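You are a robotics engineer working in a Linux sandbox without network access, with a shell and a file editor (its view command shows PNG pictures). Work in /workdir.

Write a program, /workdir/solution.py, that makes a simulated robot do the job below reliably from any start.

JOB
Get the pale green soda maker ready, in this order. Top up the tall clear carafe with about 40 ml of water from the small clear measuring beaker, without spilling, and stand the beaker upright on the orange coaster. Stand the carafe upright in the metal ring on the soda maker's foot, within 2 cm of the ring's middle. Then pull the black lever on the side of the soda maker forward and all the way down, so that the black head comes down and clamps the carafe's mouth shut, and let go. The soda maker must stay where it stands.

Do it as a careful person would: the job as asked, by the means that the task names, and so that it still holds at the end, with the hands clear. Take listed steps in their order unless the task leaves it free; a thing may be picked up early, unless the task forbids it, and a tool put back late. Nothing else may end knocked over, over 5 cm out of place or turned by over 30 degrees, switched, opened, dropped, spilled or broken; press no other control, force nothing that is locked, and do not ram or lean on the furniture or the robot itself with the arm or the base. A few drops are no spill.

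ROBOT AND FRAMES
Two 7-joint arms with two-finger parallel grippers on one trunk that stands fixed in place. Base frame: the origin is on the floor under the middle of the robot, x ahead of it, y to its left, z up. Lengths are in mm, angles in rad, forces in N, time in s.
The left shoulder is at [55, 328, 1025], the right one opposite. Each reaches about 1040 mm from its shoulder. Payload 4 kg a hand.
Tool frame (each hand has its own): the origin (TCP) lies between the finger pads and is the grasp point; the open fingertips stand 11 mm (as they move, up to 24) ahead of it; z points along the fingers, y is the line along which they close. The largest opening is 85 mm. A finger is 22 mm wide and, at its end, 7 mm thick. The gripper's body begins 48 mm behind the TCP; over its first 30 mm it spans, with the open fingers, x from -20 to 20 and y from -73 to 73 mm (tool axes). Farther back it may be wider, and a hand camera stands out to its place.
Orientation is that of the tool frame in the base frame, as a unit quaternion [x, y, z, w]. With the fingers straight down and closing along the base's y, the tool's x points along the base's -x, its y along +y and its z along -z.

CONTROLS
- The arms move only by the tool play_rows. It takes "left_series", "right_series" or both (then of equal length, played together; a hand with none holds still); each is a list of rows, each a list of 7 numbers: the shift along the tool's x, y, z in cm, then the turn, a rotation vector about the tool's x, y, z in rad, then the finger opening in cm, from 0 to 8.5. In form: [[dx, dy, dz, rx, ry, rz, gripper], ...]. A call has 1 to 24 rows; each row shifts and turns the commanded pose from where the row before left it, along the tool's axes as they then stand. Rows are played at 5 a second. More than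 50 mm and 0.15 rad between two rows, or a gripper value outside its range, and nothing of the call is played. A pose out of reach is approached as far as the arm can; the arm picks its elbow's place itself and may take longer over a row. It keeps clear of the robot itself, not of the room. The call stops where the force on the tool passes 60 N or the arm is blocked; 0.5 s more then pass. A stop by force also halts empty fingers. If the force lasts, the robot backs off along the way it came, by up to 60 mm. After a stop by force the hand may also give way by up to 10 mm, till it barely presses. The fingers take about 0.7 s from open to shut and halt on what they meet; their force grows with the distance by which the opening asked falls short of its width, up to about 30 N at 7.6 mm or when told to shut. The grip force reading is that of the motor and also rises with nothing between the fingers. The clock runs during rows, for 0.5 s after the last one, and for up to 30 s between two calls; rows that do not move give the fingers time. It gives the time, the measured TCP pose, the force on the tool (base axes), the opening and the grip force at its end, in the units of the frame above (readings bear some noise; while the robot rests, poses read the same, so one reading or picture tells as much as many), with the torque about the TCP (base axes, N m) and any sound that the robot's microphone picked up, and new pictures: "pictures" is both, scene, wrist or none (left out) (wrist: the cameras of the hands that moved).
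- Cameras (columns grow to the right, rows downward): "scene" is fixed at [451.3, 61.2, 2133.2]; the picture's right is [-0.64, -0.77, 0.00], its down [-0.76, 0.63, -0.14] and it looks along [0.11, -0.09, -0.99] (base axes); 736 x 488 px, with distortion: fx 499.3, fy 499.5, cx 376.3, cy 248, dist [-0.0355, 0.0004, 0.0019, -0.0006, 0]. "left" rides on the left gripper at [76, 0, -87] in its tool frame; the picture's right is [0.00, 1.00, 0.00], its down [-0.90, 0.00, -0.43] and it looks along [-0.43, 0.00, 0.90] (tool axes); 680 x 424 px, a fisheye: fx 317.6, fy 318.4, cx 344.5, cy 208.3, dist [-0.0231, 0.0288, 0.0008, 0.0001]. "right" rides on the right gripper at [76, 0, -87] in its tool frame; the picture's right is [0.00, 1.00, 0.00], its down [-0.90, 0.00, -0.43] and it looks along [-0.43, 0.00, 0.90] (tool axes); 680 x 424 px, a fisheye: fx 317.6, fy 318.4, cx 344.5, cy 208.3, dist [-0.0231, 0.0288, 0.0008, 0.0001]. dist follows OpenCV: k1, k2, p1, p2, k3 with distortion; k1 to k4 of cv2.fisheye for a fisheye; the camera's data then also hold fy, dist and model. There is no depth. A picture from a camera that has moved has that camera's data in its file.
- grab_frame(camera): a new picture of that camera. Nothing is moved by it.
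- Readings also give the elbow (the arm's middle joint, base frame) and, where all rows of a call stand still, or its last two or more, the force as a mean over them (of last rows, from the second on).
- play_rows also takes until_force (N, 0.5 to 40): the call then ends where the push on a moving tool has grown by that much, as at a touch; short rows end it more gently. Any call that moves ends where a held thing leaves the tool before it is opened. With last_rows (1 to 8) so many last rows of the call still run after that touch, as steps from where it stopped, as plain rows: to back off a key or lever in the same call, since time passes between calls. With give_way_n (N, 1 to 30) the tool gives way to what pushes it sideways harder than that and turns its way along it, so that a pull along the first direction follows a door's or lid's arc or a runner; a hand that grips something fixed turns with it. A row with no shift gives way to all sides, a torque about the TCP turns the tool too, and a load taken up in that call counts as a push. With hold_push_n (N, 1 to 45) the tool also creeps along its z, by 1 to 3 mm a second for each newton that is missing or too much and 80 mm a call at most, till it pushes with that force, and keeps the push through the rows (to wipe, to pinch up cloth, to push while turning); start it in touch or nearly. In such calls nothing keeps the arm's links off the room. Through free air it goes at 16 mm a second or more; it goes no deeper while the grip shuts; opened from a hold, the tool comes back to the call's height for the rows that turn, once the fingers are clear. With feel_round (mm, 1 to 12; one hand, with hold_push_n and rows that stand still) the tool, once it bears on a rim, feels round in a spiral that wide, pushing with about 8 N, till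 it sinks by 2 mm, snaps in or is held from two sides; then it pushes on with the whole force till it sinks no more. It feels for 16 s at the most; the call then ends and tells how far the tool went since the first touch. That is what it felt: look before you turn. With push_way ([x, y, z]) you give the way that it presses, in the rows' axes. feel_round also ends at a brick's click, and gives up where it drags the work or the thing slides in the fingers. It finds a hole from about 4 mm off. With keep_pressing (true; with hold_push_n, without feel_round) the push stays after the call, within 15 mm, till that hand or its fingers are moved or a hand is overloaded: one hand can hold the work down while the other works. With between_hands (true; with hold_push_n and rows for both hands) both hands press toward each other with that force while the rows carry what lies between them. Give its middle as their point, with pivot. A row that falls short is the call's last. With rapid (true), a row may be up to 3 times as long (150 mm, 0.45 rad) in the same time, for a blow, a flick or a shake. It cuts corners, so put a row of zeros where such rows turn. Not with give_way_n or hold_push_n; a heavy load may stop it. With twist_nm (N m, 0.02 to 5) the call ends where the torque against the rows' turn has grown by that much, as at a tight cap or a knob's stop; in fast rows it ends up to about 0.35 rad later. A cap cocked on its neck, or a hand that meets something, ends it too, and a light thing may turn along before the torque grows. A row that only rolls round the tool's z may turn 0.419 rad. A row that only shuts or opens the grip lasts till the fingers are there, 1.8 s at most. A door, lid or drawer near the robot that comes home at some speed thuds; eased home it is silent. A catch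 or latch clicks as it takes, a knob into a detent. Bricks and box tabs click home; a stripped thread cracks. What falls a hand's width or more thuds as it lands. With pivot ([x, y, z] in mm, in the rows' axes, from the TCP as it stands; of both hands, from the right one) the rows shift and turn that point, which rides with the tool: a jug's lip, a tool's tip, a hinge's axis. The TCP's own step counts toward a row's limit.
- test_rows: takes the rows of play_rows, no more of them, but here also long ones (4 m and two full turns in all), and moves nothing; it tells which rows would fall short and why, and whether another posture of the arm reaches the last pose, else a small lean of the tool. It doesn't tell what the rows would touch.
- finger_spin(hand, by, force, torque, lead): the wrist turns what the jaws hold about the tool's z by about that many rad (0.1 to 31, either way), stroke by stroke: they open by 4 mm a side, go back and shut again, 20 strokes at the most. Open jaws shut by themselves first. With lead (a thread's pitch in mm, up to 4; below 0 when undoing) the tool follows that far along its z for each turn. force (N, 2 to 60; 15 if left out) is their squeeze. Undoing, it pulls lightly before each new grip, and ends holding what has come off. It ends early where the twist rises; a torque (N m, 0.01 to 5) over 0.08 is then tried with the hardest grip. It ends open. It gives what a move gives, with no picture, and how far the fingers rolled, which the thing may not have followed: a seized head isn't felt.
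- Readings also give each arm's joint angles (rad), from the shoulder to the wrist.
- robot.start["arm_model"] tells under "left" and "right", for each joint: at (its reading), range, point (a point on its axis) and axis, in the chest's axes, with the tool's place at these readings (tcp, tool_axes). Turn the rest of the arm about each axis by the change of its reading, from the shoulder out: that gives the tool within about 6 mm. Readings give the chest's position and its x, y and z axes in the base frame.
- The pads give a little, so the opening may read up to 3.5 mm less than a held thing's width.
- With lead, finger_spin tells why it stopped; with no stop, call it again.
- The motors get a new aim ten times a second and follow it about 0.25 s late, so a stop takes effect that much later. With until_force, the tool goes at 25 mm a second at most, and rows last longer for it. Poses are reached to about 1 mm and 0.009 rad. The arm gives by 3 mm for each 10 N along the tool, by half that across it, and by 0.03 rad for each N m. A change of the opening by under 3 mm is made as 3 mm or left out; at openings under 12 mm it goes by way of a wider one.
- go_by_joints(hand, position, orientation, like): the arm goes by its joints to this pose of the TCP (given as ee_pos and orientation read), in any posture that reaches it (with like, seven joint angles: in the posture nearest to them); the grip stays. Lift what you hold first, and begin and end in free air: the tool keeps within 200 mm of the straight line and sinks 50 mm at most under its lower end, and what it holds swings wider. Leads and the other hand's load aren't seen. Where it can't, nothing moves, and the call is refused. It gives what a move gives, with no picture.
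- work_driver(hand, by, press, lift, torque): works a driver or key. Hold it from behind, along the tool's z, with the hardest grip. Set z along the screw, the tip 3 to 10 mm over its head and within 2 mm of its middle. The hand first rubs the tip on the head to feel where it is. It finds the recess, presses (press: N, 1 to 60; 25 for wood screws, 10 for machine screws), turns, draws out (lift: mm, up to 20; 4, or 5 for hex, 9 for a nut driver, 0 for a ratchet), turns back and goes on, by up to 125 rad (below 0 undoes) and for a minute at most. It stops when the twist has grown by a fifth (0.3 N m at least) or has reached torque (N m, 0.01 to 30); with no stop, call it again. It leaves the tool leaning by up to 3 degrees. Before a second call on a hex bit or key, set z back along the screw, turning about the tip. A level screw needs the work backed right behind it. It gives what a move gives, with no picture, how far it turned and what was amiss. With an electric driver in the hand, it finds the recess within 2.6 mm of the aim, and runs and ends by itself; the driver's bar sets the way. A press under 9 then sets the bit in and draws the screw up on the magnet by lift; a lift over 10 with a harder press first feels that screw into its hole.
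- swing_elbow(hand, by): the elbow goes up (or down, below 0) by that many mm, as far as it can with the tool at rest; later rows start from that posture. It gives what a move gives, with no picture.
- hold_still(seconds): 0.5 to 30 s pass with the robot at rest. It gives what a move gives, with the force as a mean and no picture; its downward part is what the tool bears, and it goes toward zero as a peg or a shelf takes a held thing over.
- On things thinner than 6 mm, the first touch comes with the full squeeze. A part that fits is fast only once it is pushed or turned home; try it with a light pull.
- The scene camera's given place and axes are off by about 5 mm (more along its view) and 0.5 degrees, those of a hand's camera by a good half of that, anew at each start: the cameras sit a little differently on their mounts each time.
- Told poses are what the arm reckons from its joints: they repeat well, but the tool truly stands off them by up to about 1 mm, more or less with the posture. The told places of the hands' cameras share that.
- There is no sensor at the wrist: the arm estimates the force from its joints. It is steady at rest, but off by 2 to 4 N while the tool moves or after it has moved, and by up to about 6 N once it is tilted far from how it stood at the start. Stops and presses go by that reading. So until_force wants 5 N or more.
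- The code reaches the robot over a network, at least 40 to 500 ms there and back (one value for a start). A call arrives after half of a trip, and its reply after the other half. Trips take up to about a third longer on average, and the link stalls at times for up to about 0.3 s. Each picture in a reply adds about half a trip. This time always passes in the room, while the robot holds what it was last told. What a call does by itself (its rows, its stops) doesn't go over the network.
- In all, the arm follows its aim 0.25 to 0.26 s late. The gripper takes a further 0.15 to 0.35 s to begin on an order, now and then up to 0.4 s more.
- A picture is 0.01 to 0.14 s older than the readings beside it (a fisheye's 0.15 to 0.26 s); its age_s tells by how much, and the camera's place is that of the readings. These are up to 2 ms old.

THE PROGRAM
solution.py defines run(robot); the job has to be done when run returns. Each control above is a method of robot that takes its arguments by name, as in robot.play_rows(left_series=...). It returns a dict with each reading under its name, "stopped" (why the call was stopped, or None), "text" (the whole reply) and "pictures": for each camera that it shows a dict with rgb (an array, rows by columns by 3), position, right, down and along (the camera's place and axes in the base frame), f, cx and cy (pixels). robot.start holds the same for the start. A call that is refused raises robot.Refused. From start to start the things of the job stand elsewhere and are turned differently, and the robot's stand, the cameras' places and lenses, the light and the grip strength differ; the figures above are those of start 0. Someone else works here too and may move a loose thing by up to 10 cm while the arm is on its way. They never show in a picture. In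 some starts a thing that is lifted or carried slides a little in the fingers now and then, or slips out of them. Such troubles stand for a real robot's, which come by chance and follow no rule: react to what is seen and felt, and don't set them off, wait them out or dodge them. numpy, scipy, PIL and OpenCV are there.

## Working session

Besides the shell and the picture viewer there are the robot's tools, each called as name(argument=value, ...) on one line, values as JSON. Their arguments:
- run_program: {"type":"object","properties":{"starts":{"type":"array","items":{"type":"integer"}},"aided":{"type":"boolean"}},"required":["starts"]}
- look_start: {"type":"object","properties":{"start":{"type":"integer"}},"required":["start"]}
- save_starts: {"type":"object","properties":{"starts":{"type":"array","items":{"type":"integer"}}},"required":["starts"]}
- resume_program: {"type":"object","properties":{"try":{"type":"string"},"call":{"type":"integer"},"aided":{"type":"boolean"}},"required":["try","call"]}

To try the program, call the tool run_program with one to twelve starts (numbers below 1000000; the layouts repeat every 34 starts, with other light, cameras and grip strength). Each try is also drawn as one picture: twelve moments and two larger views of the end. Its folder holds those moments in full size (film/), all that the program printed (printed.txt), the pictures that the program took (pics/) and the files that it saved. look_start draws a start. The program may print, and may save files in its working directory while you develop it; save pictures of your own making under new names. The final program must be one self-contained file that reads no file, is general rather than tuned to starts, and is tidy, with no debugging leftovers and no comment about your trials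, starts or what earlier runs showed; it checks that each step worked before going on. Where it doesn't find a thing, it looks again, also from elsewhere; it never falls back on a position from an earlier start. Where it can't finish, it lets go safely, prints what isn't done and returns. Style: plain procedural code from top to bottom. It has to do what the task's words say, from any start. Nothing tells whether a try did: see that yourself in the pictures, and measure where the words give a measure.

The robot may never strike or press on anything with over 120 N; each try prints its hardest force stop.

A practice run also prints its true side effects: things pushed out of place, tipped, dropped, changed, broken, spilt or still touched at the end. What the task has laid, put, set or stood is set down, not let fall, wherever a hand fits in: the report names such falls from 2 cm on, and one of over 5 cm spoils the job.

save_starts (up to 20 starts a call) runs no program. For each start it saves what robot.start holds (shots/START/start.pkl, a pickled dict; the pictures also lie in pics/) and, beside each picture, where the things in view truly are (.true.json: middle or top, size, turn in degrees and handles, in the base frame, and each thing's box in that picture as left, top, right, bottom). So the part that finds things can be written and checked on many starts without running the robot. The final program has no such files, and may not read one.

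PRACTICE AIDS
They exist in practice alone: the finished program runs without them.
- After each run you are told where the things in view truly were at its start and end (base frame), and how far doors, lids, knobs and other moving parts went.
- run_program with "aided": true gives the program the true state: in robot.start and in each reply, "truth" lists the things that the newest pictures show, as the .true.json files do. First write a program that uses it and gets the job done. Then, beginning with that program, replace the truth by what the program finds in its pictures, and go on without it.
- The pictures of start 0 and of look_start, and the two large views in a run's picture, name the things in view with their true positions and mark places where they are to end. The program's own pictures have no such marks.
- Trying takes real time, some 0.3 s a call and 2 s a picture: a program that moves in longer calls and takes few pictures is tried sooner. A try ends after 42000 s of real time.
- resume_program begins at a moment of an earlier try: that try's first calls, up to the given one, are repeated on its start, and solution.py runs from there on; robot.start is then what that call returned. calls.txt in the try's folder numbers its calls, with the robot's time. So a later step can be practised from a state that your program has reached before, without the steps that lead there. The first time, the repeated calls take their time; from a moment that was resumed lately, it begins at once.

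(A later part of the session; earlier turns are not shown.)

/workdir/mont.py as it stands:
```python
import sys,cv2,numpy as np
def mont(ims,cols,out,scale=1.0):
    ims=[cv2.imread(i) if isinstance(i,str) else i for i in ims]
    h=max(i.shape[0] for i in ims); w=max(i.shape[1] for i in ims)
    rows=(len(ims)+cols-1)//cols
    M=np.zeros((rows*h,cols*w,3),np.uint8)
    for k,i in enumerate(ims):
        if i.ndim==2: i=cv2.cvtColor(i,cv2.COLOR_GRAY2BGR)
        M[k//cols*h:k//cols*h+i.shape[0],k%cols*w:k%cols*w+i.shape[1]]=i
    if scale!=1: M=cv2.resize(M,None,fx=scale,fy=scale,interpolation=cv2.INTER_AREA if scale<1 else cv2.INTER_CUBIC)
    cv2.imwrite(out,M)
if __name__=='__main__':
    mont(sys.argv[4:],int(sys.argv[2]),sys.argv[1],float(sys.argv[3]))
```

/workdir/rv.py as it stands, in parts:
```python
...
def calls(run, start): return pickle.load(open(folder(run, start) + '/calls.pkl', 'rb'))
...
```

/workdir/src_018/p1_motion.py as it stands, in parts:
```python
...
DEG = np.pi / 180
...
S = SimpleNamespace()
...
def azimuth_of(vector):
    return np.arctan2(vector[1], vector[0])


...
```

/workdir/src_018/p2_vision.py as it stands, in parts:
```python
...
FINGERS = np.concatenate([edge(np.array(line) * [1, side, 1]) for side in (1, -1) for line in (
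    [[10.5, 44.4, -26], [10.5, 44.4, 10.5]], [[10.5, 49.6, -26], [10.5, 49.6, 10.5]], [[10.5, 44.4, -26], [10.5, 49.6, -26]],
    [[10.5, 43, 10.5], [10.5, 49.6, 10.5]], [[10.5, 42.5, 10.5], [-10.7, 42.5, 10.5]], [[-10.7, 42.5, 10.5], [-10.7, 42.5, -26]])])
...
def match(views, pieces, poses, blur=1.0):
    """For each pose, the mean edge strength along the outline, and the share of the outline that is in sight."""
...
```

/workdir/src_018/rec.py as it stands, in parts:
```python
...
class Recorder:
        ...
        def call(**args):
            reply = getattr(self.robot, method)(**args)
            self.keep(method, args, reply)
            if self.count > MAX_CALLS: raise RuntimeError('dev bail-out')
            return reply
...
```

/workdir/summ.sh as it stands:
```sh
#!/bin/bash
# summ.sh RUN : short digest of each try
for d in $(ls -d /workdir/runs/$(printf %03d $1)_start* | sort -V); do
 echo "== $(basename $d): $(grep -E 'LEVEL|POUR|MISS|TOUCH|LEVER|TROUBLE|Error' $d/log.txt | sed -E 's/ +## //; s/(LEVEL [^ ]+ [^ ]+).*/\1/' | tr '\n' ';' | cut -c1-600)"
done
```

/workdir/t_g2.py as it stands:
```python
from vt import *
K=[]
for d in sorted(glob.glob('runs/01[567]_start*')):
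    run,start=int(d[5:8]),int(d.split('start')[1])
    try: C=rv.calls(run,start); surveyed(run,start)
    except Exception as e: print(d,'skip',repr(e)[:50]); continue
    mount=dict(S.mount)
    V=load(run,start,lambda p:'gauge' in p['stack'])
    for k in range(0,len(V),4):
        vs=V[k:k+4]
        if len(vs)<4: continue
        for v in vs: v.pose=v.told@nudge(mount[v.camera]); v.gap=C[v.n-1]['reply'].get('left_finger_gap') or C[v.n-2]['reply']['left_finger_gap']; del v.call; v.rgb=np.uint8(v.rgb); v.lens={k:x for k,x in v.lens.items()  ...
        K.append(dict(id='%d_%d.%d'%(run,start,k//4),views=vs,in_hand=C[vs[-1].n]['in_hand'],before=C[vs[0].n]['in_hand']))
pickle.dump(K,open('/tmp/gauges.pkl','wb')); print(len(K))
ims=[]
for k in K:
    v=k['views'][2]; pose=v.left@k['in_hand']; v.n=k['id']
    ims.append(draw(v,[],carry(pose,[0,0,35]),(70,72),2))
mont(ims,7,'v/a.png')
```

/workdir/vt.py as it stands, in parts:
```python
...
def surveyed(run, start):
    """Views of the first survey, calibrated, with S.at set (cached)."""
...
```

```bash
cd /workdir && cat src/p2_vision.py
```

```text
# ---------------------------------------------------------------- outlines

def edge(points, radius=0.0, near_side=False):
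    """The pieces of a line as pairs of (x, y, z, radius, near_side).

    With a radius, the line is the middle of something round, whose edge shows to one side of it.
    With near_side, it runs round an upright wall and shows only where that faces the camera.
    """
    points = np.c_[points, np.broadcast_to(radius, len(points)), np.full(len(points), near_side)]
    along = np.r_[0, np.cumsum(np.linalg.norm(np.diff(points[:, :3], axis=0), axis=1))]
    even = np.stack([np.interp(np.linspace(0, along[-1], int(along[-1] / 3) + 2), along, part) for part in points.T], -1)
    return np.stack([even[:-1], even[1:]], 1)


def tube(points, radius):
    return np.r_[edge(points, radius), edge(points, -np.array(radius))]


def arc(radius, z, start=0, end=360, x=0, y=0):
    return circle(radius, z, 200, start * DEG, end * DEG) + [x, y, 0]


def sides(profile, x=0.0):
    """The outline of an upright round thing, from pairs of height and radius."""
    return tube([[x, 0, z] for z, _ in profile], [radius for _, radius in profile])


LEVER = tube([[0, 0, 30], [0, 0, 88]], 6.3)
HEAD = np.r_[sides([(264, 30.8), (279, 30.8)]), edge(arc(31, 263.2), 0, True), edge(arc(31, 278.4), 0, True),
             edge(arc(30, 281.5)), edge(arc(12, 298), 0, True)]
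# What looks the same from all round, and what shows how a thing is turned.
ROUND = {
    'beaker': np.r_[edge(arc(24, 70, 40, 320)), edge(arc(26, 70, 40, 320)), sides([(4, 26), (70, 26)]), edge(arc(26, 1), 0, True)],
    'carafe': np.r_[edge(arc(25.2, 194)), edge(arc(28.1, 194)), edge(arc(39.2, 5), 0, True),
                    sides([(6, 39.2), (122, 39.2), (145, 34), (165, 27.5), (192, 27.8)])],
    'coaster': edge(arc(44.8, 3.4), -3.4),
    'maker': np.r_[tube(arc(47, 20.3), 4.6), sides([(264, 30.8), (279, 30.8)])],
}
MOUTH = ROUND['carafe'][ROUND['carafe'][:, 0, 2] > 160]
TURNED = {
    'beaker': np.r_[tube([[-x, 0, z] for x, z in ((27, 60), (48, 60), (56, 56), (59, 48), (59, 28), (52, 19), (27, 17))], 5.5),
                    tube([[19.2, -16, 70], [30, -4, 70], [31.6, 0, 70], [30, 4, 70], [19.2, 16, 70]], 0.9)],
    'maker': np.r_[sides([(30, 43.5), (250, 43.5)], 107), LEVER + [*LEVER_PIVOT, 0, 0],
                   edge(np.r_[[[100, 51.5, 9]], arc(30, 9, 90, 180, -28, 21.5),
                              arc(30, 9, 180, 270, -28, -21.5), [[100, -51.5, 9]]], -11.6)],
}
FINGERS = np.concatenate([edge(np.array(line) * [1, side, 1]) for side in (1, -1) for line in (
    [[10.5, 44.4, -26], [10.5, 44.4, 10.5]], [[10.5, 49.6, -26], [10.5, 49.6, 10.5]], [[10.5, 44.4, -26], [10.5, 49.6, -26]],
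    [[10.5, 43, 10.5], [10.5, 49.6, 10.5]], [[10.5, 42.5, 10.5], [-10.7, 42.5, 10.5]], [[-10.7, 42.5, 10.5], [-10.7, 42.5, -26]])])


def outline(name):
    return np.r_[ROUND[name], TURNED[name]] if name in TURNED else ROUND[name]


# ---------------------------------------------------------------- pictures

def project(view, points):
    """The pixels at which points appear."""
    x, y, z = np.moveaxis((points - view.pose[:3, 3]) @ view.pose[:3, :3], -1, 0)
    k = view.lens['dist']
    if view.lens['model'] == 'fisheye':
        off_axis = np.hypot(x, y) + 1e-9
        angle = np.minimum(np.arctan2(off_axis, z), 1.6)
        scale = angle * np.polyval([k[3], k[2], k[1], k[0], 1], angle ** 2) / off_axis
        u, v = x * scale, y * scale
    else:
        x, y = x / z, y / z
        square = x * x + y * y
        scale = np.polyval([k[4], k[1], k[0], 1], square) + 2 * (k[2] * y + k[3] * x)
        u, v = x * scale + k[3] * square, y * scale + k[2] * square
    return np.stack([view.lens['cx'] + view.lens['f'] * u, view.lens['cy'] + view.lens['fy'] * v], -1)


def sample(image, pixels):
    """The values of an image at these pixels, and zero outside it."""
    flat = pixels.reshape(-1, 2).astype(np.float32)
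    table = np.resize(flat, (len(flat) // 1024 + 1, 1024, 2))
    values = cv2.remap(image, table, None, cv2.INTER_LINEAR)
    return values.reshape(-1, *image.shape[2:])[:len(flat)].reshape(pixels.shape[:-1] + image.shape[2:])


def nudge(change):
    """The pose for a small shift and turn."""
    return frame(change[:3], turn(change[3:6]))


def covered(view, bodies):
    """The part of a picture that these convex bodies, each given as points, cover."""
    mask = np.zeros(view.grey.shape, np.uint8)
    for points in bodies:
        ahead = points[(points - view.pose[:3, 3]) @ view.pose[:3, 2] > 5]
        if len(ahead):
            cv2.fillConvexPoly(mask, cv2.convexHull(np.int32(project(view, ahead))), 1)
    return mask > 0


def robot_parts(hand, seen_by):
    """The parts of a hand and its arm that a camera may see."""
    half = S.now[hand + '_finger_gap'] / 2
    finger = [box_points(-12, 12, half - 1, half + 10, -34, 26 - half ** 2 / 140),
              box_points(-20, 20, half - 8, half + 31, -60, -13 - half ** 2 / 140), box_points(-22, 22, 0, 72, -90, -56)]
    if hand == seen_by:
        return [carry(tool(hand), part * [1, side, 1]) for part in finger for side in (1, -1)]
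    ball = np.r_[circle(65, 0, 8), circle(42, 50, 6), circle(42, -50, 6)]
    return [carry(tool(hand), hand_points(2 * half))] + [ball + point for point in arm_points(hand, joints(hand))]


def solid_parts(name, pose):
    return [carry(pose, np.r_[circle(radius + 3, bottom), circle(radius + 3, top)] + [x, y, 0])
            for x, y, radius, bottom, top in SOLIDS[name]]


def look(*cameras):
    """New views from these cameras, with the robot at rest."""
    wait(0.5)
    return [view_of(camera, S.robot.grab_frame(camera=camera)['pictures'][camera]) for camera in cameras]


def view_of(camera, picture):
    """A picture with its camera's pose, the part not hidden by the robot or its load, and how the edges in it run."""
    told = frame(picture['position'], np.transpose([picture['right'], picture['down'], picture['along']]))
    view = SimpleNamespace(camera=camera, lens=picture, told=told, pose=told @ nudge(S.mount[camera]),
                           rgb=np.float32(picture['rgb']), grey=np.float32(picture['rgb']).mean(2))
    view.left, view.tool = tool('left'), tool('right' if camera == 'right' else 'left')
    rows, columns = np.indices(view.grey.shape)
    in_lens = np.hypot(columns - picture['cx'], rows - picture['cy']) < picture['f'] * 1.07
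    load = solid_parts(S.held, held_pose()) if S.held else []
    view.clear = in_lens & ~covered(view, robot_parts('left', camera) + robot_parts('right', camera) + load)
    down, across = np.gradient(cv2.GaussianBlur(view.grey, None, 0.8))
    strength = cv2.GaussianBlur(across ** 2 + down ** 2, None, 2.5) + 2.0 ** 2
    view.edges = np.dstack([across ** 2 - down ** 2, 2 * across * down]) / strength[..., None]
    return view


def trace(view, pieces, pose):
    """The pixel in the middle of each piece of an outline, the way across it there, and its length in pixels.

    The pose may be a stack of poses.
    """
    points = pieces[..., :3] @ np.swapaxes(pose[..., None, :3, :3], -1, -2) + pose[..., None, None, :3, 3]
    along, radius = points[..., 1:, :] - points[..., :1, :], pieces[..., 3:4]
    size = np.linalg.norm(along, axis=-1, keepdims=True)
    along, flare = along / size, np.diff(radius, axis=-2) / size
    rise = ((view.pose[:3, 3] - points) * along).sum(-1, keepdims=True)
    to_eye = view.pose[:3, 3] - points - rise * along
    away = np.linalg.norm(to_eye, axis=-1, keepdims=True)
    toward = np.clip((radius + flare * rise) / away, -1, 1)
    aside = np.cross(to_eye, along)
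    ends = project(view, points + radius / away * (toward * to_eye + np.sqrt(1 - toward ** 2) * aside))
    shown = pieces[:, 0, 4] * (aside[..., 0, :] * pose[..., None, :3, 2]).sum(-1) >= 0
    run = ends[..., 1, :] - ends[..., 0, :]
    length = np.linalg.norm(run, axis=-1) + 1e-9
    return ends.mean(-2), run[..., ::-1] * [-1, 1] / length[..., None], length * shown


def edge_along(edges, pixels, across):
    """How strongly an edge runs through each pixel at right angles to across."""
    field, x, y = sample(edges, pixels), across[..., 0], across[..., 1]
    return field[..., 0] * (x * x - y * y) + field[..., 1] * 2 * x * y


def in_sight(view, pieces, pixels):
    return sample(np.float32(view.clear | (pieces is FINGERS)), pixels)


def match(views, pieces, poses, blur=1.0):
    """For each pose, the mean edge strength along the outline, and the share of the outline that is in sight."""
    total, seen, whole = 0, 0, 0
    for view in views:
        pixels, across, length = trace(view, pieces, poses)
        weight = length * in_sight(view, pieces, pixels)
        total += (weight * edge_along(cv2.GaussianBlur(view.edges, None, blur), pixels, across)).sum(-1)
        seen, whole = seen + weight.sum(-1), whole + length.sum(-1)
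    return total / (seen + 0.15 * whole), seen / whole


def settle(scene, spreads, reaches=(3, 2, 1.5, 1, 1)):
    """The changes, expected within these spreads, that lay outlines best on the edges in the pictures.

    scene(changes) lists a view, the pieces of an outline and their pose for everything that is to match.
    """
    spreads = np.array(spreads, float)
    found, offsets = np.zeros(len(spreads)), np.linspace(-3, 3, 25)
    for reach in reaches:
        parts = scene(found * spreads)
        traces = [trace(*part) for part in parts]
        across = np.concatenate([part[1] for part in traces])
        pixels = np.concatenate([part[0] for part in traces])
        slopes = np.transpose([((np.concatenate([trace(*part)[0] for part in scene((found + step) * spreads)]) - pixels)
                                * across).sum(1) * 100 for step in np.eye(len(found)) / 100])
        edges = np.concatenate([edge_along(view.edges, middle[:, None] + reach * offsets[:, None] * way[:, None], way[:, None])
                                for (view, _, _), (middle, way, _) in zip(parts, traces)]).clip(0) ** 2
        lengths = np.concatenate([length * in_sight(view, pieces, middle)
                                  for (view, pieces, _), (middle, _, length) in zip(parts, traces)])
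        change = np.zeros(len(found))
        for _ in range(10):
            near = edges * np.exp(-0.5 * (offsets - slopes @ change[:, None] / reach) ** 2)
            share = lengths / 40 / (near.sum(1) + 2) / reach ** 2
            change = np.linalg.solve((slopes.T * share * near.sum(1)) @ slopes + np.eye(len(found)),
                                     slopes.T @ (share * (near @ offsets) * reach) - found)
        found += change
    return found * spreads


# ---------------------------------------------------------------- finding things

def shifted(pose, change):
    """A standing pose, moved along the counter and turned."""
    return frame([*change[:2], 0]) @ pose @ frame(rotation=turn(change[2] * UP))


def orange_share(views, pose):
    red, green, blue = np.concatenate([sample(view.rgb, project(view, carry(pose, circle(35, 6)))) for view in views]).T
    return np.mean((red > 1.5 * green) & (green > 1.3 * blue))


def settled(views, pieces, pose):
    return shifted(pose, settle(lambda change: [(view, pieces, shifted(pose, change)) for view in views], [3, 3, 0.05]))


def fit(name, views, pose):
    """The standing pose near this one that fits the pictures best, and how well it does."""
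    if name in TURNED:
        turns = pose @ np.array([standing(0, 0, yaw, 0) for yaw in np.arange(0, 360, 2) * DEG])
        pose = turns[match(views, TURNED[name], turns, 2)[0].argmax()]
    pose = settled(views, outline(name), pose)
    return pose, match(views, outline(name), pose)[0] * (name != 'coaster' or orange_share(views, pose) > 0.1)


def search(name, views, middle, reach):
    """The best fit of a thing within reach of a place."""
    offsets = np.arange(-reach, reach + 1, 5.0)
    poses = np.tile(frame(middle), (len(offsets), len(offsets), 1, 1))
    poses[..., 0, 3] += offsets[:, None]
    poses[..., 1, 3] += offsets
    poses[..., 2, 3] = ground(name, poses[..., 3])
    scores = np.concatenate([match(views, ROUND[name][::5], rows, 2)[0] for rows in np.array_split(poses, reach // 20)])
    scores *= poses[..., 0, 3] > S.front
    peaks = (scores == ndimage.maximum_filter(scores, 5))
    likely = poses[peaks][np.argsort(-scores[peaks])[:8]]
    fits = [fit(name, views, pose) for pose in likely]
    S.dbg = fits
    return max(fits, key=lambda found: found[1])


def unmasked(views):
    """The views with nothing left out, for looking at what is held."""
    return [SimpleNamespace(**{**vars(view), 'clear': np.ones_like(view.clear)}) for view in views]


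def fit_held(views):
    """How the held thing sits between the fingers, and how well that fits."""
    views, hand, pieces, shifts = unmasked(views), views[0].left, outline(S.held), np.arange(-18, 19, 1.5)
    grid = np.moveaxis(np.meshgrid(shifts, shifts, np.arange(-16, 17, 4) * DEG), 0, -1)
    slips = np.array([nudge([x, 0, z, 0, swing, 0]) for x, z, swing in grid.reshape(-1, 3)])
    scores = np.reshape([match(views, pieces[::2], hand @ part @ S.in_hand, 1.5)[0] for part in np.split(slips, 5)], grid.shape[:3])
    scores -= np.linalg.norm(grid / [300, 300, 2.5], axis=-1)
    peaks = np.flatnonzero(scores == ndimage.maximum_filter(scores, 3))
    fits = []
    for slip in [np.eye(4), *slips[peaks[np.argsort(-scores.flat[peaks])[:5]]]]:
        slip = nudge(settle(lambda change: [(view, pieces, hand @ nudge(change) @ slip @ S.in_hand) for view in views],
                            [1.5, 0.7, 1.5, 0.01, 0.015 * len(views), 0.015], (2, 1.5, 1, 1))) @ slip
        doubt = np.linalg.norm(np.r_[slip[:3, 3] / 300, slip[0, 2] / 2.5])
        fits.append((slip @ S.in_hand, match(views, pieces, hand @ slip @ S.in_hand)[0] - doubt))
    return max(fits, key=lambda found: found[1])


def find_mount(views):
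    """Finds from the open fingers roughly how a hand's camera sits on its mount."""
    shifts = np.array([frame(shift) for shift in np.indices((19, 19, 19)).reshape(3, -1).T - 9.0])
    scores = sum(np.concatenate([match([view], FINGERS, view.told @ np.linalg.inv(view.told @ part) @ view.tool, 1.5)[0]
                                 for part in np.split(shifts, 19)]) for view in views)
    S.mount[views[0].camera] = np.r_[shifts[scores.argmax(), :3, 3], 0, 0, 0]
    for view in views:
        view.pose = view.told @ shifts[scores.argmax()]


def calibrate(views):
    """Finds how the hands' cameras sit on their mounts, together with the places of the things found so far."""
    def scene(change):
        for view in views:
            view.pose = view.told @ nudge(S.mount[view.camera] + change[:12].reshape(2, 6)[int(view.camera == 'right')])
        return [(view, FINGERS, view.tool) for view in views] + [
            (view, outline(name), shifted(pose, change[12 + 3 * k:]))
            for view in views for k, (name, pose) in enumerate(S.at.items())]

    change = settle(scene, [2, 2, 2, 0.006, 0.006, 0.006] * 2 + [5, 5, 0.05] * len(S.at), (4, 3, 2, 1.5, 1, 1, 1))
    scene(change)
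    S.at = {name: shifted(pose, change[12 + 3 * k:]) for k, (name, pose) in enumerate(S.at.items())}
    S.mount.update(left=S.mount['left'] + change[:6], right=S.mount['right'] + change[6:12])


# ---------------------------------------------------------------- the other things on the counter

def bare_counter(view, points):
    """What a view shows of these points on the counter.

    Returns where it shows bare counter, where it shows anything but the robot and the things of the job,
    and where it shows the beaker or the carafe with nothing before it, how far away that is.
    """
    pixels = project(view, points)
    clear = sample(np.float32(view.clear), pixels) > 0.99
    behind = {name: sample(np.float32(covered(view, solid_parts(name, pose))), pixels) > 0.01 for name, pose in S.at.items()}
    seen = clear & ~np.any(list(behind.values()), 0)
    colour = sample(cv2.GaussianBlur(view.rgb, None, 1), pixels)
    between = seen & np.any([np.linalg.norm(points - pose[:3, 3], axis=-1) < 130 for pose in S.at.values()], 0)
    ratio = (colour + 12) / (np.median(colour[between], 0) + 12)
    glass = np.max([behind[name] * np.float32(apart(S.at[name], view.pose)) for name in ('beaker', 'carafe')], 0)
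    return (seen & (ratio.mean(-1) < 1.9) & (ratio.max(-1) < 1.3 * ratio.min(-1)), seen,
            glass * (clear & (ratio.mean(-1) < 3)))


def map_counter(views):
    """Maps how far each point is from the other things: what lies before bare counter or glass in a picture is air.

    Dark appliances pass for counter, so what stands at the back is taken to be a tall block that reaches to the wall.
    What ends the counter at a side is taken to stand out before it, and cupboards to hang over its back.
    """
    cells, (x, y, z) = np.moveaxis(MAP_GRID, 0, -1), MAP_GRID
    plan = np.dstack([*(MAP_CORNER[:2, None, None] + np.indices(np.multiply(MAP_SIZE[:2], 4)) * MAP_CELL / 4)])
    bare, seen, glass = map(np.array, zip(*[bare_counter(view, np.insert(plan, 2, COUNTER, -1)) for view in views]))
    counter = ndimage.binary_opening((bare.sum(0) >= 2) & (bare.sum(0) > 0.35 * seen.sum(0)), iterations=2)
    parts = ndimage.label(counter)[0]
    counter = parts == np.bincount(parts[counter]).argmax()
    air = np.zeros(MAP_SIZE, bool)
    for view, depth, taken in zip(views, np.where(bare & counter, 2000, glass), seen & ~bare):
        depth *= ndimage.distance_transform_edt(~taken) * MAP_CELL / 4 > (18 if view.camera == 'scene' else 8)
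        eye, depth = view.pose[:3, 3], ndimage.minimum_filter(depth, 2)
        for level in range(MAP_SIZE[2]):
            out = cells[:, :, level, :2] - eye[:2]
            behind = eye[:2] + out * (eye[2] - COUNTER) / max(eye[2] - z[0, 0, level], 1)
            air[..., level] |= sample(depth, (behind - MAP_CORNER[:2])[..., ::-1] * 4 / MAP_CELL) > np.linalg.norm(out, axis=-1)

    S.front = front = np.percentile(plan[counter.argmax(0)[counter.sum(0) > 40], 0, 0], 25)
    air |= x < front + 15
    for name, pose in S.at.items():
        around = np.linalg.norm(cells[:, :, 0] - pose[:3, 3], axis=-1) < 200
        air[around, :30] |= gap_to(name, pose, cells[around, :30].reshape(-1, 3)).reshape(-1, 30) < 12
    full = np.zeros(MAP_SIZE, bool)
    full[..., 0] = ndimage.binary_opening(~air[..., 0], np.ones((4, 4)), border_value=1)
    for level in range(1, MAP_SIZE[2]):
        full[..., level] = ~air[..., level] & ndimage.maximum_filter(full[..., level - 1], 3 if level < 10 else 1)
    appliances = (full & (x > front + 260) & (x < front + 420))[..., :12].any((0, 2), keepdims=True)
    full |= ndimage.maximum_filter(appliances, 3) & (x > front + 220) | (x > front + 280) & (z > COUNTER + 500)
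    walls = (full & (x < front + 60) & (z > COUNTER + 450)).any((0, 2), keepdims=True)
    full |= ndimage.maximum_filter(walls, 3) & (x > front - 140)
    set_map(full)
    S.counter_places = cells[::2, ::2, 0][((x > front + 60) & (x < front + 260))[::2, ::2, 0]] - 5 * UP
    S.dbg = bare, seen, counter, full


# ---------------------------------------------------------------- the water and the lever

def water_level(views):
    """The height of the water in the held beaker, from views of its side; zero where no line stands out."""
    heights, scores = np.arange(10, 62, 0.1), 0
    for view in unmasked(views):
        pose = view.left @ S.in_hand
        line = edge(arc(24.3, 0), 0, True)
        line[..., 2] = -(line[..., :2] @ pose[2, :2]) / pose[2, 2]
        scores += match([view], line, pose @ np.array([frame(height * UP) for height in heights]))[0] / len(views)
    S.dbg = heights, scores
    level = heights[scores.argmax()]
    return level * (scores.max() > max(scores[abs(heights - level) > 5].max(), 0) + 0.2)


def lever_angle(views):
    """How far the lever is down, as it and the head that it drives show."""
    angles = np.arange(0, 88) * DEG
    levers = S.at['maker'] @ np.array([frame(LEVER_PIVOT, turn([0, -angle, 0])) for angle in angles])
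    heads = np.array([raised(S.at['maker'], -HEAD_TRAVEL * np.sin(1.06 * angle)) for angle in angles])
    return angles[(match(views, LEVER, levers)[0] + match(views, HEAD, heads)[0]).argmax()]


# ---------------------------------------------------------------- looking round

LOOKOUTS = [('left', (380, 130, 1330), (660, 70, 950)), ('left', (520, 190, 1340), (640, 130, 910)),
            ('left', (470, 450, 1330), (640, 130, 930)), ('left', (355, 330, 1335), (640, 80, 950)),
            ('right', (400, -70, 1300), (660, 30, 980)), ('right', (520, -90, 1340), (640, -20, 910)),
            ('right', (355, -270, 1335), (640, 20, 950))]
PARKED = looking(*LOOKOUTS[-1][1:])
LEAST_SCORE = {'maker': 0.4, 'coaster': 0.5, 'carafe': 0.42, 'beaker': 0.33}


def survey(attempt):
    """Finds the things of the job from the lookouts, which differ a little at each attempt.

    The first time that all are found, it also calibrates the cameras and maps the counter.
    """
    views = []
    for hand, eye, target in LOOKOUTS:
        if hand == 'right' or not S.held:
            try:
                way = route(hand, looking(eye + min(attempt, 1) * 35 * heading(2.4 * attempt), target))
            except Trouble:
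                continue
            for q in way:
                hop(hand, q)
            views += look(hand)
    if not views:
        raise Trouble('no lookout can be reached')
    first = not len(S.counter_places)
    for hand in {view.camera for view in views if first}:
        find_mount([view for view in views if view.camera == hand])
    for name in LEAST_SCORE:
        if name != S.held:
            pose, score = search(name, views, [660, 40, COUNTER], 350)
            log('survey', name, pose, score, [found[1] for found in S.dbg])
            if score < LEAST_SCORE[name]:
                raise Trouble(f'the {name} was not found')
            S.at[name] = pose
            if first and name in ('coaster', 'beaker'):
                calibrate(views)
    if first:
        map_counter(views + [S.first_view] + look('scene'))


def apart(a, b):
    return np.linalg.norm(a[:2, 3] - b[:2, 3])


def check_things(wanted):
    """Places the wanted thing exactly, and checks that no other has been moved; returns the hands' views.

    The others may be hidden, so each of them gives rise to one more survey at the most.
    """
    views = look('left', 'right')
    for name, before in S.at.items():
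        if name == wanted or name != S.held and name in S.watched:
            pose, score = fit(name, views, before)
            log('check', name + '*' * (name == wanted), pose, score, [])
            if score < LEAST_SCORE[name] + 0.1:
                other, other_score = search(name, views, before[:3, 3], 125)
                log('search', name + '*' * (name == wanted), other, other_score, [found[1] for found in S.dbg])
                if other_score > score + 0.15:
                    pose, score = other, other_score
            if score > LEAST_SCORE[name] + 0.15 * (name != wanted) and apart(pose, before) > 10:
                S.at[name] = pose
                S.watched.discard(name)
                raise Trouble(f'the {name} has been moved')
            if name == wanted:
                if score < LEAST_SCORE[name] or name in TURNED and np.linalg.norm(turn_between(pose, before)) > 0.3:
                    raise Trouble(f'the {name} is not seen as it stood')
                S.at[name] = pose
    return views


def check_grip(views):
    """Finds how the held thing now sits between the fingers."""
    in_hand, score = fit_held(views)
    log('held', S.held, in_hand, score, [])
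    if score > 0.25:
        S.in_hand = in_hand
```

```bash
cd /workdir && export OMP_NUM_THREADS=1 OPENBLAS_NUM_THREADS=1 && sed "s#runs/01\[567\]_start\*#runs/018_start*#" t_g2.py > t_g4.py && time python t_g4.py; ./summ.sh 18
```

```text
16
== 018_start35: LEVEL 43.6(0.51) 10.0(-0.01);POUR 22.0 66.3;LEVEL 23.0(0.68) 11.3(-0.02);TOUCH 2.5;TOUCH -0.0;MISS [-0.6, 0.8];LEVER 1.0;LEVER 85.0;
== 018_start36: LEVEL 40.8(0.67) 10.0(0.06);POUR 19.2 68.6;LEVEL 21.5(0.61) 10.0(0.00);TOUCH -0.6;TOUCH 0.3;MISS [0.8, 0.6];LEVER 1.0;LEVER 85.0;
== 018_start37: LEVEL 44.2(0.62) 10.0(0.10);POUR 22.6 65.7;LEVEL 23.2(0.38) 12.8(-0.11);TROUBLE the beaker slipped out of the fingers;TOUCH 1.2;TOUCH 0.7;MISS [-0.5, -0.8];LEVER 0.0;LEVER 84.0;
== 018_start40: LEVEL 44.0(0.68) 61.9(0.10);POUR 22.4 65.9;LEVEL 22.9(0.64) 61.8(0.04);TOUCH 2.3;TOUCH -0.1;MISS [1.1, 1.6];LEVER 0.0;LEVER 85.0;
== 018_start42: TROUBLE the beaker is not seen as it stood;LEVEL 45.0(0.61) 10.0(-0.06);POUR 23.4 65.0;LEVEL 23.7(0.75) 10.0(-0.06);TOUCH -5.7;TROUBLE the carafe slipped out of the fingers;TOUCH -4.4;MISS [0.9, 0.7];LEVER 5.0;LEVER 87.0;
== 018_start44: LEVEL 41.9(0.66) 45.0(-0.03);POUR 20.3 67.7;LEVEL 18.4(0.48) 20.6(0.28);TOUCH -0.1;TROUBLE the carafe slipped out of the fingers;TOUCH -0.8;MISS [1.7, 1.1];LEVER 2.0;LEVER 86.0;
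== 018_start45: LEVEL 43.9(0.48) 11.0(-0.00);POUR 22.3 66.0;LEVEL 22.6(0.63) 10.0(0.02);TOUCH 0.3;TOUCH -0.1;MISS [1.1, -0.2];LEVER 1.0;LEVER 85.0;
== 018_start58: LEVEL 37.8(0.75) 10.0(0.05);POUR 16.2 71.8;LEVEL 16.5(0.76) 19.9(0.21);TOUCH -0.1;TOUCH 0.6;MISS [0.5, 1.2];LEVER 0.0;LEVER 84.0;
real	0m40.421s
user	0m39.809s
sys	0m0.388s
```

View /workdir/v/a.png

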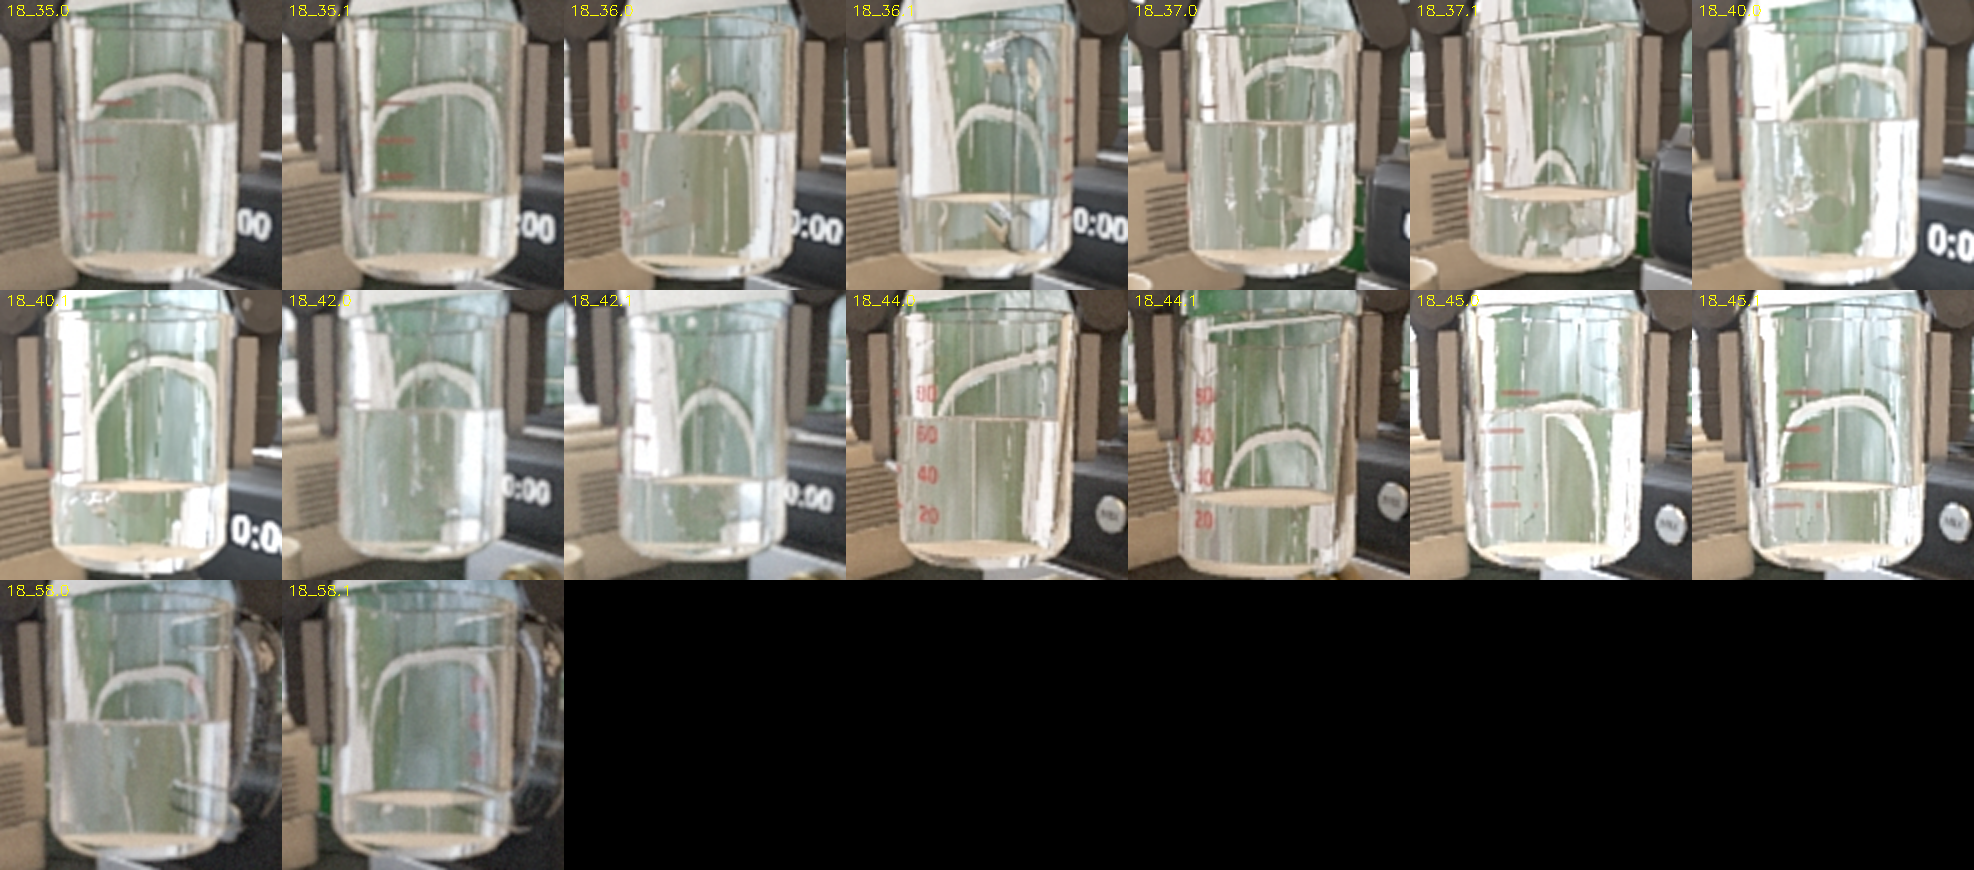

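```bash
cd /workdir; ls runs/018_start42 runs/018_start44; ls /tmp/bash_jobs.* | tail -3
```

```text
runs/018_start42:
calls.pkl
calls.txt
film
film.png
log.txt
pics
printed.txt
solution.py

runs/018_start44:
calls.pkl
calls.txt
film
film.png
log.txt
pics
printed.txt
solution.py
b087f337dfa8
```

```bash
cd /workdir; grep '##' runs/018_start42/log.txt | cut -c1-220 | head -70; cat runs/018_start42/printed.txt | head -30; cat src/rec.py
```

```text
   ## survey maker [803, -10, 910] score 0.96   0.96 0.23 0.20 0.18
   ## survey coaster [828, 160, 910] score 1.29   1.29 0.28 0.00 0.00
   ## survey carafe [623, 50, 910] score 0.80   0.80 0.32 0.30 0.21
   ## survey beaker [592, 211, 910] score 0.53   0.53 0.25 0.25 0.24
   ## check maker [801, -9, 910] score 0.70   
   ## check coaster [827, 159, 910] score 0.75   
   ## check carafe [624, 51, 910] score 0.83   
   ## check beaker* [594, 213, 910] score 0.51   
   ## TROUBLE the beaker is not seen as it stood
   ## survey maker [801, -11, 910] score 0.99   0.99 0.27 0.18 0.15
   ## survey coaster [826, 159, 910] score 1.37   1.37 0.30 0.00 0.00
   ## survey carafe [623, 50, 910] score 0.79   0.79 0.30 0.30 0.22
   ## survey beaker [592, 211, 910] score 0.56   0.56 0.30 0.26 0.22
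   ## check maker [801, -8, 910] score 0.70   
   ## check coaster [826, 160, 910] score 0.61   
   ## check carafe [624, 52, 910] score 0.85   
   ## check beaker* [595, 213, 910] score 0.54   
   ## held beaker [591, 213, 930] score 0.71  slip [-2.6, -0.5, 5.1] [-0.1, -0.9, 0.1] 
   ## held beaker [469, 210, 1183] score 0.57  slip [3.3, 0.1, 2.0] [0.0, -4.8, -0.4] 
   ## LEVEL 45.0(0.61) 10.0(-0.06) 61.9(-0.10)
   ## check maker [803, -7, 910] score 0.83   
   ## check coaster [827, 162, 910] score 1.20   
   ## check carafe* [624, 53, 910] score 0.80   
   ## check maker [803, -11, 910] score 0.85   
   ## check coaster [827, 157, 910] score 1.30   
   ## check carafe* [624, 51, 910] score 0.68   
   ## held beaker [681, 24, 1133] score 0.55  slip [-2.0, 0.3, 3.5] [-0.1, -3.4, 0.2] 
   ## POUR 23.4 65.0
   ## held beaker [469, 209, 1186] score 0.51  slip [2.5, -0.6, -0.1] [-0.1, -3.8, -0.3] 
   ## LEVEL 23.7(0.75) 10.0(-0.06) 16.7(-0.22)
   ## check maker [802, -8, 910] score 0.72   
   ## check coaster [826, 159, 910] score 0.82   
   ## check carafe [624, 51, 910] score 0.78   
   ## held beaker [580, 190, 1002] score 0.63  slip [-1.8, 0.0, 2.0] [0.1, 0.7, 0.5] 
   ## check maker [802, -7, 910] score 0.71   
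   ## check coaster [826, 159, 910] score 0.82   
   ## check carafe [624, 51, 910] score 0.79   
   ## check beaker* [592, 190, 910] score 0.51   
   ## check maker [800, -7, 910] score 0.82   
   ## check coaster [826, 160, 910] score 1.20   
   ## check carafe [623, 50, 910] score 0.76   
   ## check beaker* [590, 190, 910] score 0.53   
   ## held beaker [590, 190, 930] score 0.75  slip [-1.9, -0.6, 3.3] [-0.2, -0.1, 0.2] 
   ## check maker [803, -8, 910] score 0.77   
   ## check coaster* [826, 160, 910] score 1.01   
   ## check carafe [623, 51, 910] score 0.58   
   ## held beaker [770, 158, 991] score 0.63  slip [-0.4, 0.1, -0.0] [-0.1, -0.9, -0.2] 
   ## check maker [804, -6, 910] score 0.65   
   ## check coaster [827, 160, 910] score 0.90   
   ## check carafe [623, 51, 910] score 0.65   
   ## held beaker [826, 160, 942] score 0.65  slip [-0.1, 0.3, -0.0] [0.1, -0.1, -0.3] 
   ## TOUCH -5.7
   ## check maker [804, -7, 910] score 0.78   
   ## check coaster [829, 160, 910] score 0.70   
   ## check carafe [623, 51, 910] score 0.60   
   ## check beaker* [826, 160, 916] score 0.60   
   ## check maker [801, -9, 910] score 0.84   
   ## check coaster [826, 160, 910] score 1.08   
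   ## check carafe* [625, 50, 910] score 0.63   
   ## held carafe [625, 48, 930] score 0.62  slip [-4.5, 0.2, 1.6] [-0.0, 0.3, -0.7] 
   ## TROUBLE the carafe slipped out of the fingers
   ## survey maker [801, -11, 910] score 0.99   0.99 0.22 0.19 0.16
   ## survey coaster [826, 159, 910] score 1.16   1.16 0.38 0.00 0.00
   ## survey carafe [626, 49, 910] score 0.76   0.76 0.30 0.27 0.21
   ## survey beaker [825, 159, 916] score 0.52   0.52 0.27 0.23 0.22
   ## check maker [802, -9, 910] score 0.83   
   ## check coaster [826, 160, 910] score 1.10   
   ## check carafe* [627, 49, 910] score 0.68   
   ## held carafe [628, 46, 930] score 0.63  slip [-3.9, 0.3, 1.8] [-0.1, 0.4, -0.9] 
   ## check maker* [803, -12, 910] score 0.95   
Looking again, because the beaker is not seen as it stood
Looking again, because the carafe slipped out of the fingers
Done: about 39 ml added, beaker on the coaster, carafe clamped in the ring.


# ---------------------------------------------------------------- recorder (dev only)
import pickle, time, traceback, sys
LOGFILE = open('log.txt', 'w', buffering=1)
TRUTH, CURVES, MAX_CALLS = {}, [], 450
TRUE_NAMES = {'beaker': 'small measuring beaker', 'carafe': 'soda carafe', 'coaster': 'cork coaster', 'maker': 'soda maker stand'}
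def true_pose(name):
    t = TRUTH.get(TRUE_NAMES[name])
    if t is None: return None
    if name == 'maker': return standing(*t['top'][:2], (t['yaw'] + 90) * DEG)
    yaw = t['yaw'] * DEG * (name == 'beaker'); c = np.array(t['centre']) + 19.5 * heading(yaw) * (name == 'beaker')
    return standing(c[0], c[1], yaw, t['foot_top_z'][0])
def log(*a):
    if a[0] in ('survey', 'check', 'search', 'held'):
        kind, name, pose, score, others = a; true = true_pose(name.strip('*')); extra = ''
        if kind == 'held':
            slip = pose @ np.linalg.inv(S.in_hand); extra = 'slip %s %s' % (np.round(slip[:3, 3], 1).tolist(), np.round(turn_between(np.eye(4), slip) / DEG, 1).tolist())
            pose = tool('left') @ pose
            if lean_of(pose) > 6 * DEG: true = None
        err = '' if true is None else 'err %s yaw %.0f' % (np.round(pose[:3, 3] - true[:3, 3], 1).tolist(), ((azimuth_of(pose[:3, 0]) - azimuth_of(true[:3, 0])) / DEG + 180) % 360 - 180 if name[0] in 'bm' else 0)
        a = ('   ##', kind, name, np.round(pose[:3, 3]).astype(int).tolist(), 'score %.2f' % score, err, extra, ' '.join('%.2f' % s for s in sorted(others)[::-1][:4]))
    elif a[0] == 'LEVEL':
        h, s = a[2]; CURVES.append((h, s)); peaks = np.flatnonzero(s == ndimage.maximum_filter(s, 15)); peaks = peaks[np.argsort(-s[peaks])[:3]]
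        a = ('   ## LEVEL', ' '.join('%.1f(%.2f)' % (h[k], s[k]) for k in peaks))
    elif a[0] in ('POUR', 'TOUCH', 'LEVER', 'TROUBLE', 'MISS'):
        a = ('   ##', *['%.1f' % x if isinstance(x, float) else x for x in a])
    print(*a, file=LOGFILE)

class Recorder:
    def __init__(self, robot):
        self.robot, self.start, self.Refused, self.count, self.calls = robot, robot.start, robot.Refused, 0, []
        self.keep('start', {}, robot.start)
    def keep(self, method, args, reply):
        stack = [f.name for f in traceback.extract_stack()[:-2] if f.name not in ('<module>', '<lambda>', 'run', 'job')]
        stack = [n for n in stack if n in globals()]
        TRUTH.update({t['name']: t for t in reply.get('truth') or []})
        pics = {c: {k: v for k, v in p.items() if k != 'rgb'} for c, p in (reply.get('pictures') or {}).items()}
        self.calls.append(dict(n=self.count, method=method, args=args, stack=stack, pics=pics, held=getattr(S, 'held', None),
                               in_hand=getattr(S, 'in_hand', None), at=dict(getattr(S, 'at', {})), reply={k: v for k, v in reply.items() if k != 'pictures'}))
        hand = args.get('hand') or ('left' if 'left_series' in args else 'right' if 'right_series' in args else None)
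        line = '%d t%.1f %s %s' % (self.count, reply.get('time', -1), '>'.join(stack), args.get('camera', ''))
        if hand:
            line += ' %s %s q%s F%s gap %s' % (hand[0], reply[hand + '_ee_pos'], np.round(reply[hand + '_joint angles'], 1).tolist(), reply[hand + '_ft_force'], reply[hand + '_finger_gap'])
        if method != 'hold_still': log(line)
        if reply.get('stopped'): log('   STOP', reply['stopped'][:110])
        if method != 'start':
            for text in reply['text'].split('\n'):
                if text and not text.startswith(('time:', 'left_', 'right_', 'chest ', 'truth', 'taken', 'left joints', 'right joints', 'stopped in')): log('   >>', text[:200])
        self.count += 1
    def __getattr__(self, method):
        def call(**args):
            reply = getattr(self.robot, method)(**args)
            self.keep(method, args, reply)
            if self.count > MAX_CALLS: raise RuntimeError('dev bail-out')
            return reply
        return call

job = run
def run(robot):
    recorder = Recorder(robot)
    try:
        job(recorder)
    except Exception:
        log(traceback.format_exc()); print(traceback.format_exc()[-600:])
    finally:
        pickle.dump(recorder.calls, open('calls.pkl', 'wb'))
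```

```bash
cd /workdir && export OMP_NUM_THREADS=1 OPENBLAS_NUM_THREADS=1 && cat layouts.txt | head -40; cat rv.py; ls shots | head -50
```

```text
13_0:0
13_9:1
13_12:2
13_1:3
13_1:4
13_18:5
13_0:6
13_9:7
10_4:8
13_1:9
13_9:10
13_12:11
13_1:12
13_9:13
13_12:14
13_0:15
13_1:16
13_12:17
13_0:18
13_1:19
10_4:20
13_1:21
13_9:22
10_4:23
13_0:24
13_9:25
13_18:26
13_1:27
13_9:28
10_4:29
13_1:30
13_9:31
13_12:32
13_9:33
"""Loads recorded runs."""
import sys, pickle, glob, cv2, numpy as np
from mont import mont
def folder(run, start): return f'/workdir/runs/{run:03d}_start{start}'
def calls(run, start): return pickle.load(open(folder(run, start) + '/calls.pkl', 'rb'))
def pictures(run, start):
    out = []; files = {cam: sorted(glob.glob(folder(run, start) + '/pics/*_%s.png' % cam), key=lambda f: int(f.split('/')[-1].split('_')[0])) for cam in ('left', 'right', 'scene')}
    for c in calls(run, start):
        for cam, p in c['pics'].items():
            p = dict(p, cam=cam, n=c['n'], stack=c['stack'], call=c, file=files[cam].pop(0))
            out.append(p)
    return out
def rgb(p):
    p['rgb'] = np.ascontiguousarray(cv2.imread(p['file'])[..., ::-1]); return p
def bgr(p, g=1.0):
    im = cv2.imread(p['file'])
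    return im if g == 1 else (255 * (im / 255.) ** g).astype(np.uint8)
def label(im, text): cv2.putText(im, text, (5, 15), 0, 0.5, (0, 255, 255), 1); return im
if __name__ == '__main__':
    run, start, cols = map(int, sys.argv[1:4]); P = {p['n']: p for p in pictures(run, start)}
    mont([label(bgr(P[int(n)]), n + ' ' + '>'.join(P[int(n)]['stack'])) for n in sys.argv[4:]], cols, 'v/a.png')
0
1
10
11
12
13
14
15
16
17
18
19
2
20
21
22
23
24
25
26
27
28
29
3
30
31
32
33
34
35
36
37
38
39
4
5
6
7
8
9
```

```bash
cd /workdir && export OMP_NUM_THREADS=1 OPENBLAS_NUM_THREADS=1 && cat > t_c42.py <<'E'
from vt import *
np.set_printoptions(precision=3,suppress=True,linewidth=160)
for start in map(int,sys.argv[1:]):
    C=rv.calls(18,start)
    last=None
    for c in C:
        if 'beaker' in c['at']:
            y=round(azimuth_of(c['at']['beaker'][:3,0])/DEG)
            if y!=last: print(c['n'],'beaker yaw',y,end='; '); last=y
    print()
    V=surveyed(18,start)
    print(start,{k:v for k,v in S.mount.items() if k!='scene'},{n:np.round(p[:2,3],1).tolist() for n,p in S.at.items()})
    for v in V:
        if v.camera!='scene': print('  ',v.n,v.camera,'fingers',np.round(match([v],FINGERS,v.tool)[0],2), 'gap', v.call['reply'].get('left_finger_gap'))
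E
python t_c42.py 42 44 35
```

```text
29 beaker yaw -169; 75 beaker yaw -170; 133 beaker yaw -180; 219 beaker yaw 180; 
42 {'left': array([ 3.912, -2.205,  3.784,  0.001,  0.006, -0.004]), 'right': array([ 3.029,  3.214, -9.709, -0.004,  0.002, -0.007])} {'maker': [801.2, -11.0], 'coaster': [826.2, 158.7], 'carafe': [622.8, 50.0], 'beaker': [592.3, 211.3]}
   5 left fingers 1.02 gap None
   9 left fingers 1.06 gap None
   13 left fingers 1.0 gap None
   16 left fingers 1.22 gap None
   19 right fingers 1.01 gap None
   22 right fingers 1.07 gap None
   28 right fingers 1.15 gap None
29 beaker yaw 173; 41 beaker yaw 174; 101 beaker yaw 180; 106 beaker yaw 176; 130 beaker yaw -180; 135 beaker yaw 180; 178 beaker yaw -180; 
44 {'left': array([-2.699,  2.604,  0.133, -0.005,  0.001,  0.005]), 'right': array([ 0.062, -0.061,  0.966, -0.004, -0.001, -0.002])} {'maker': [755.2, -10.2], 'coaster': [837.6, 124.6], 'carafe': [542.6, 54.9], 'beaker': [622.2, 228.2]}
   5 left fingers 0.7 gap None
   9 left fingers 0.93 gap None
   13 left fingers 0.95 gap None
   16 left fingers 1.15 gap None
   19 right fingers 1.1 gap None
   22 right fingers 1.21 gap None
   28 right fingers 1.24 gap None
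29 beaker yaw 179; 39 beaker yaw 176; 105 beaker yaw 180; 110 beaker yaw -179; 117 beaker yaw -175; 138 beaker yaw -180; 143 beaker yaw -179; 
35 {'left': array([-0.168,  0.672,  2.186, -0.006,  0.001,  0.001]), 'right': array([-3.899, -2.242,  6.299, -0.008,  0.   , -0.003])} {'maker': [754.0, -60.0], 'coaster': [808.1, 101.9], 'carafe': [575.7, 24.7], 'beaker': [569.7, 170.6]}
   5 left fingers 0.91 gap None
   9 left fingers 1.17 gap None
   13 left fingers 0.78 gap None
   16 left fingers 1.25 gap None
   19 right fingers 1.11 gap None
   22 right fingers 1.2 gap None
   28 right fingers 1.15 gap None
```

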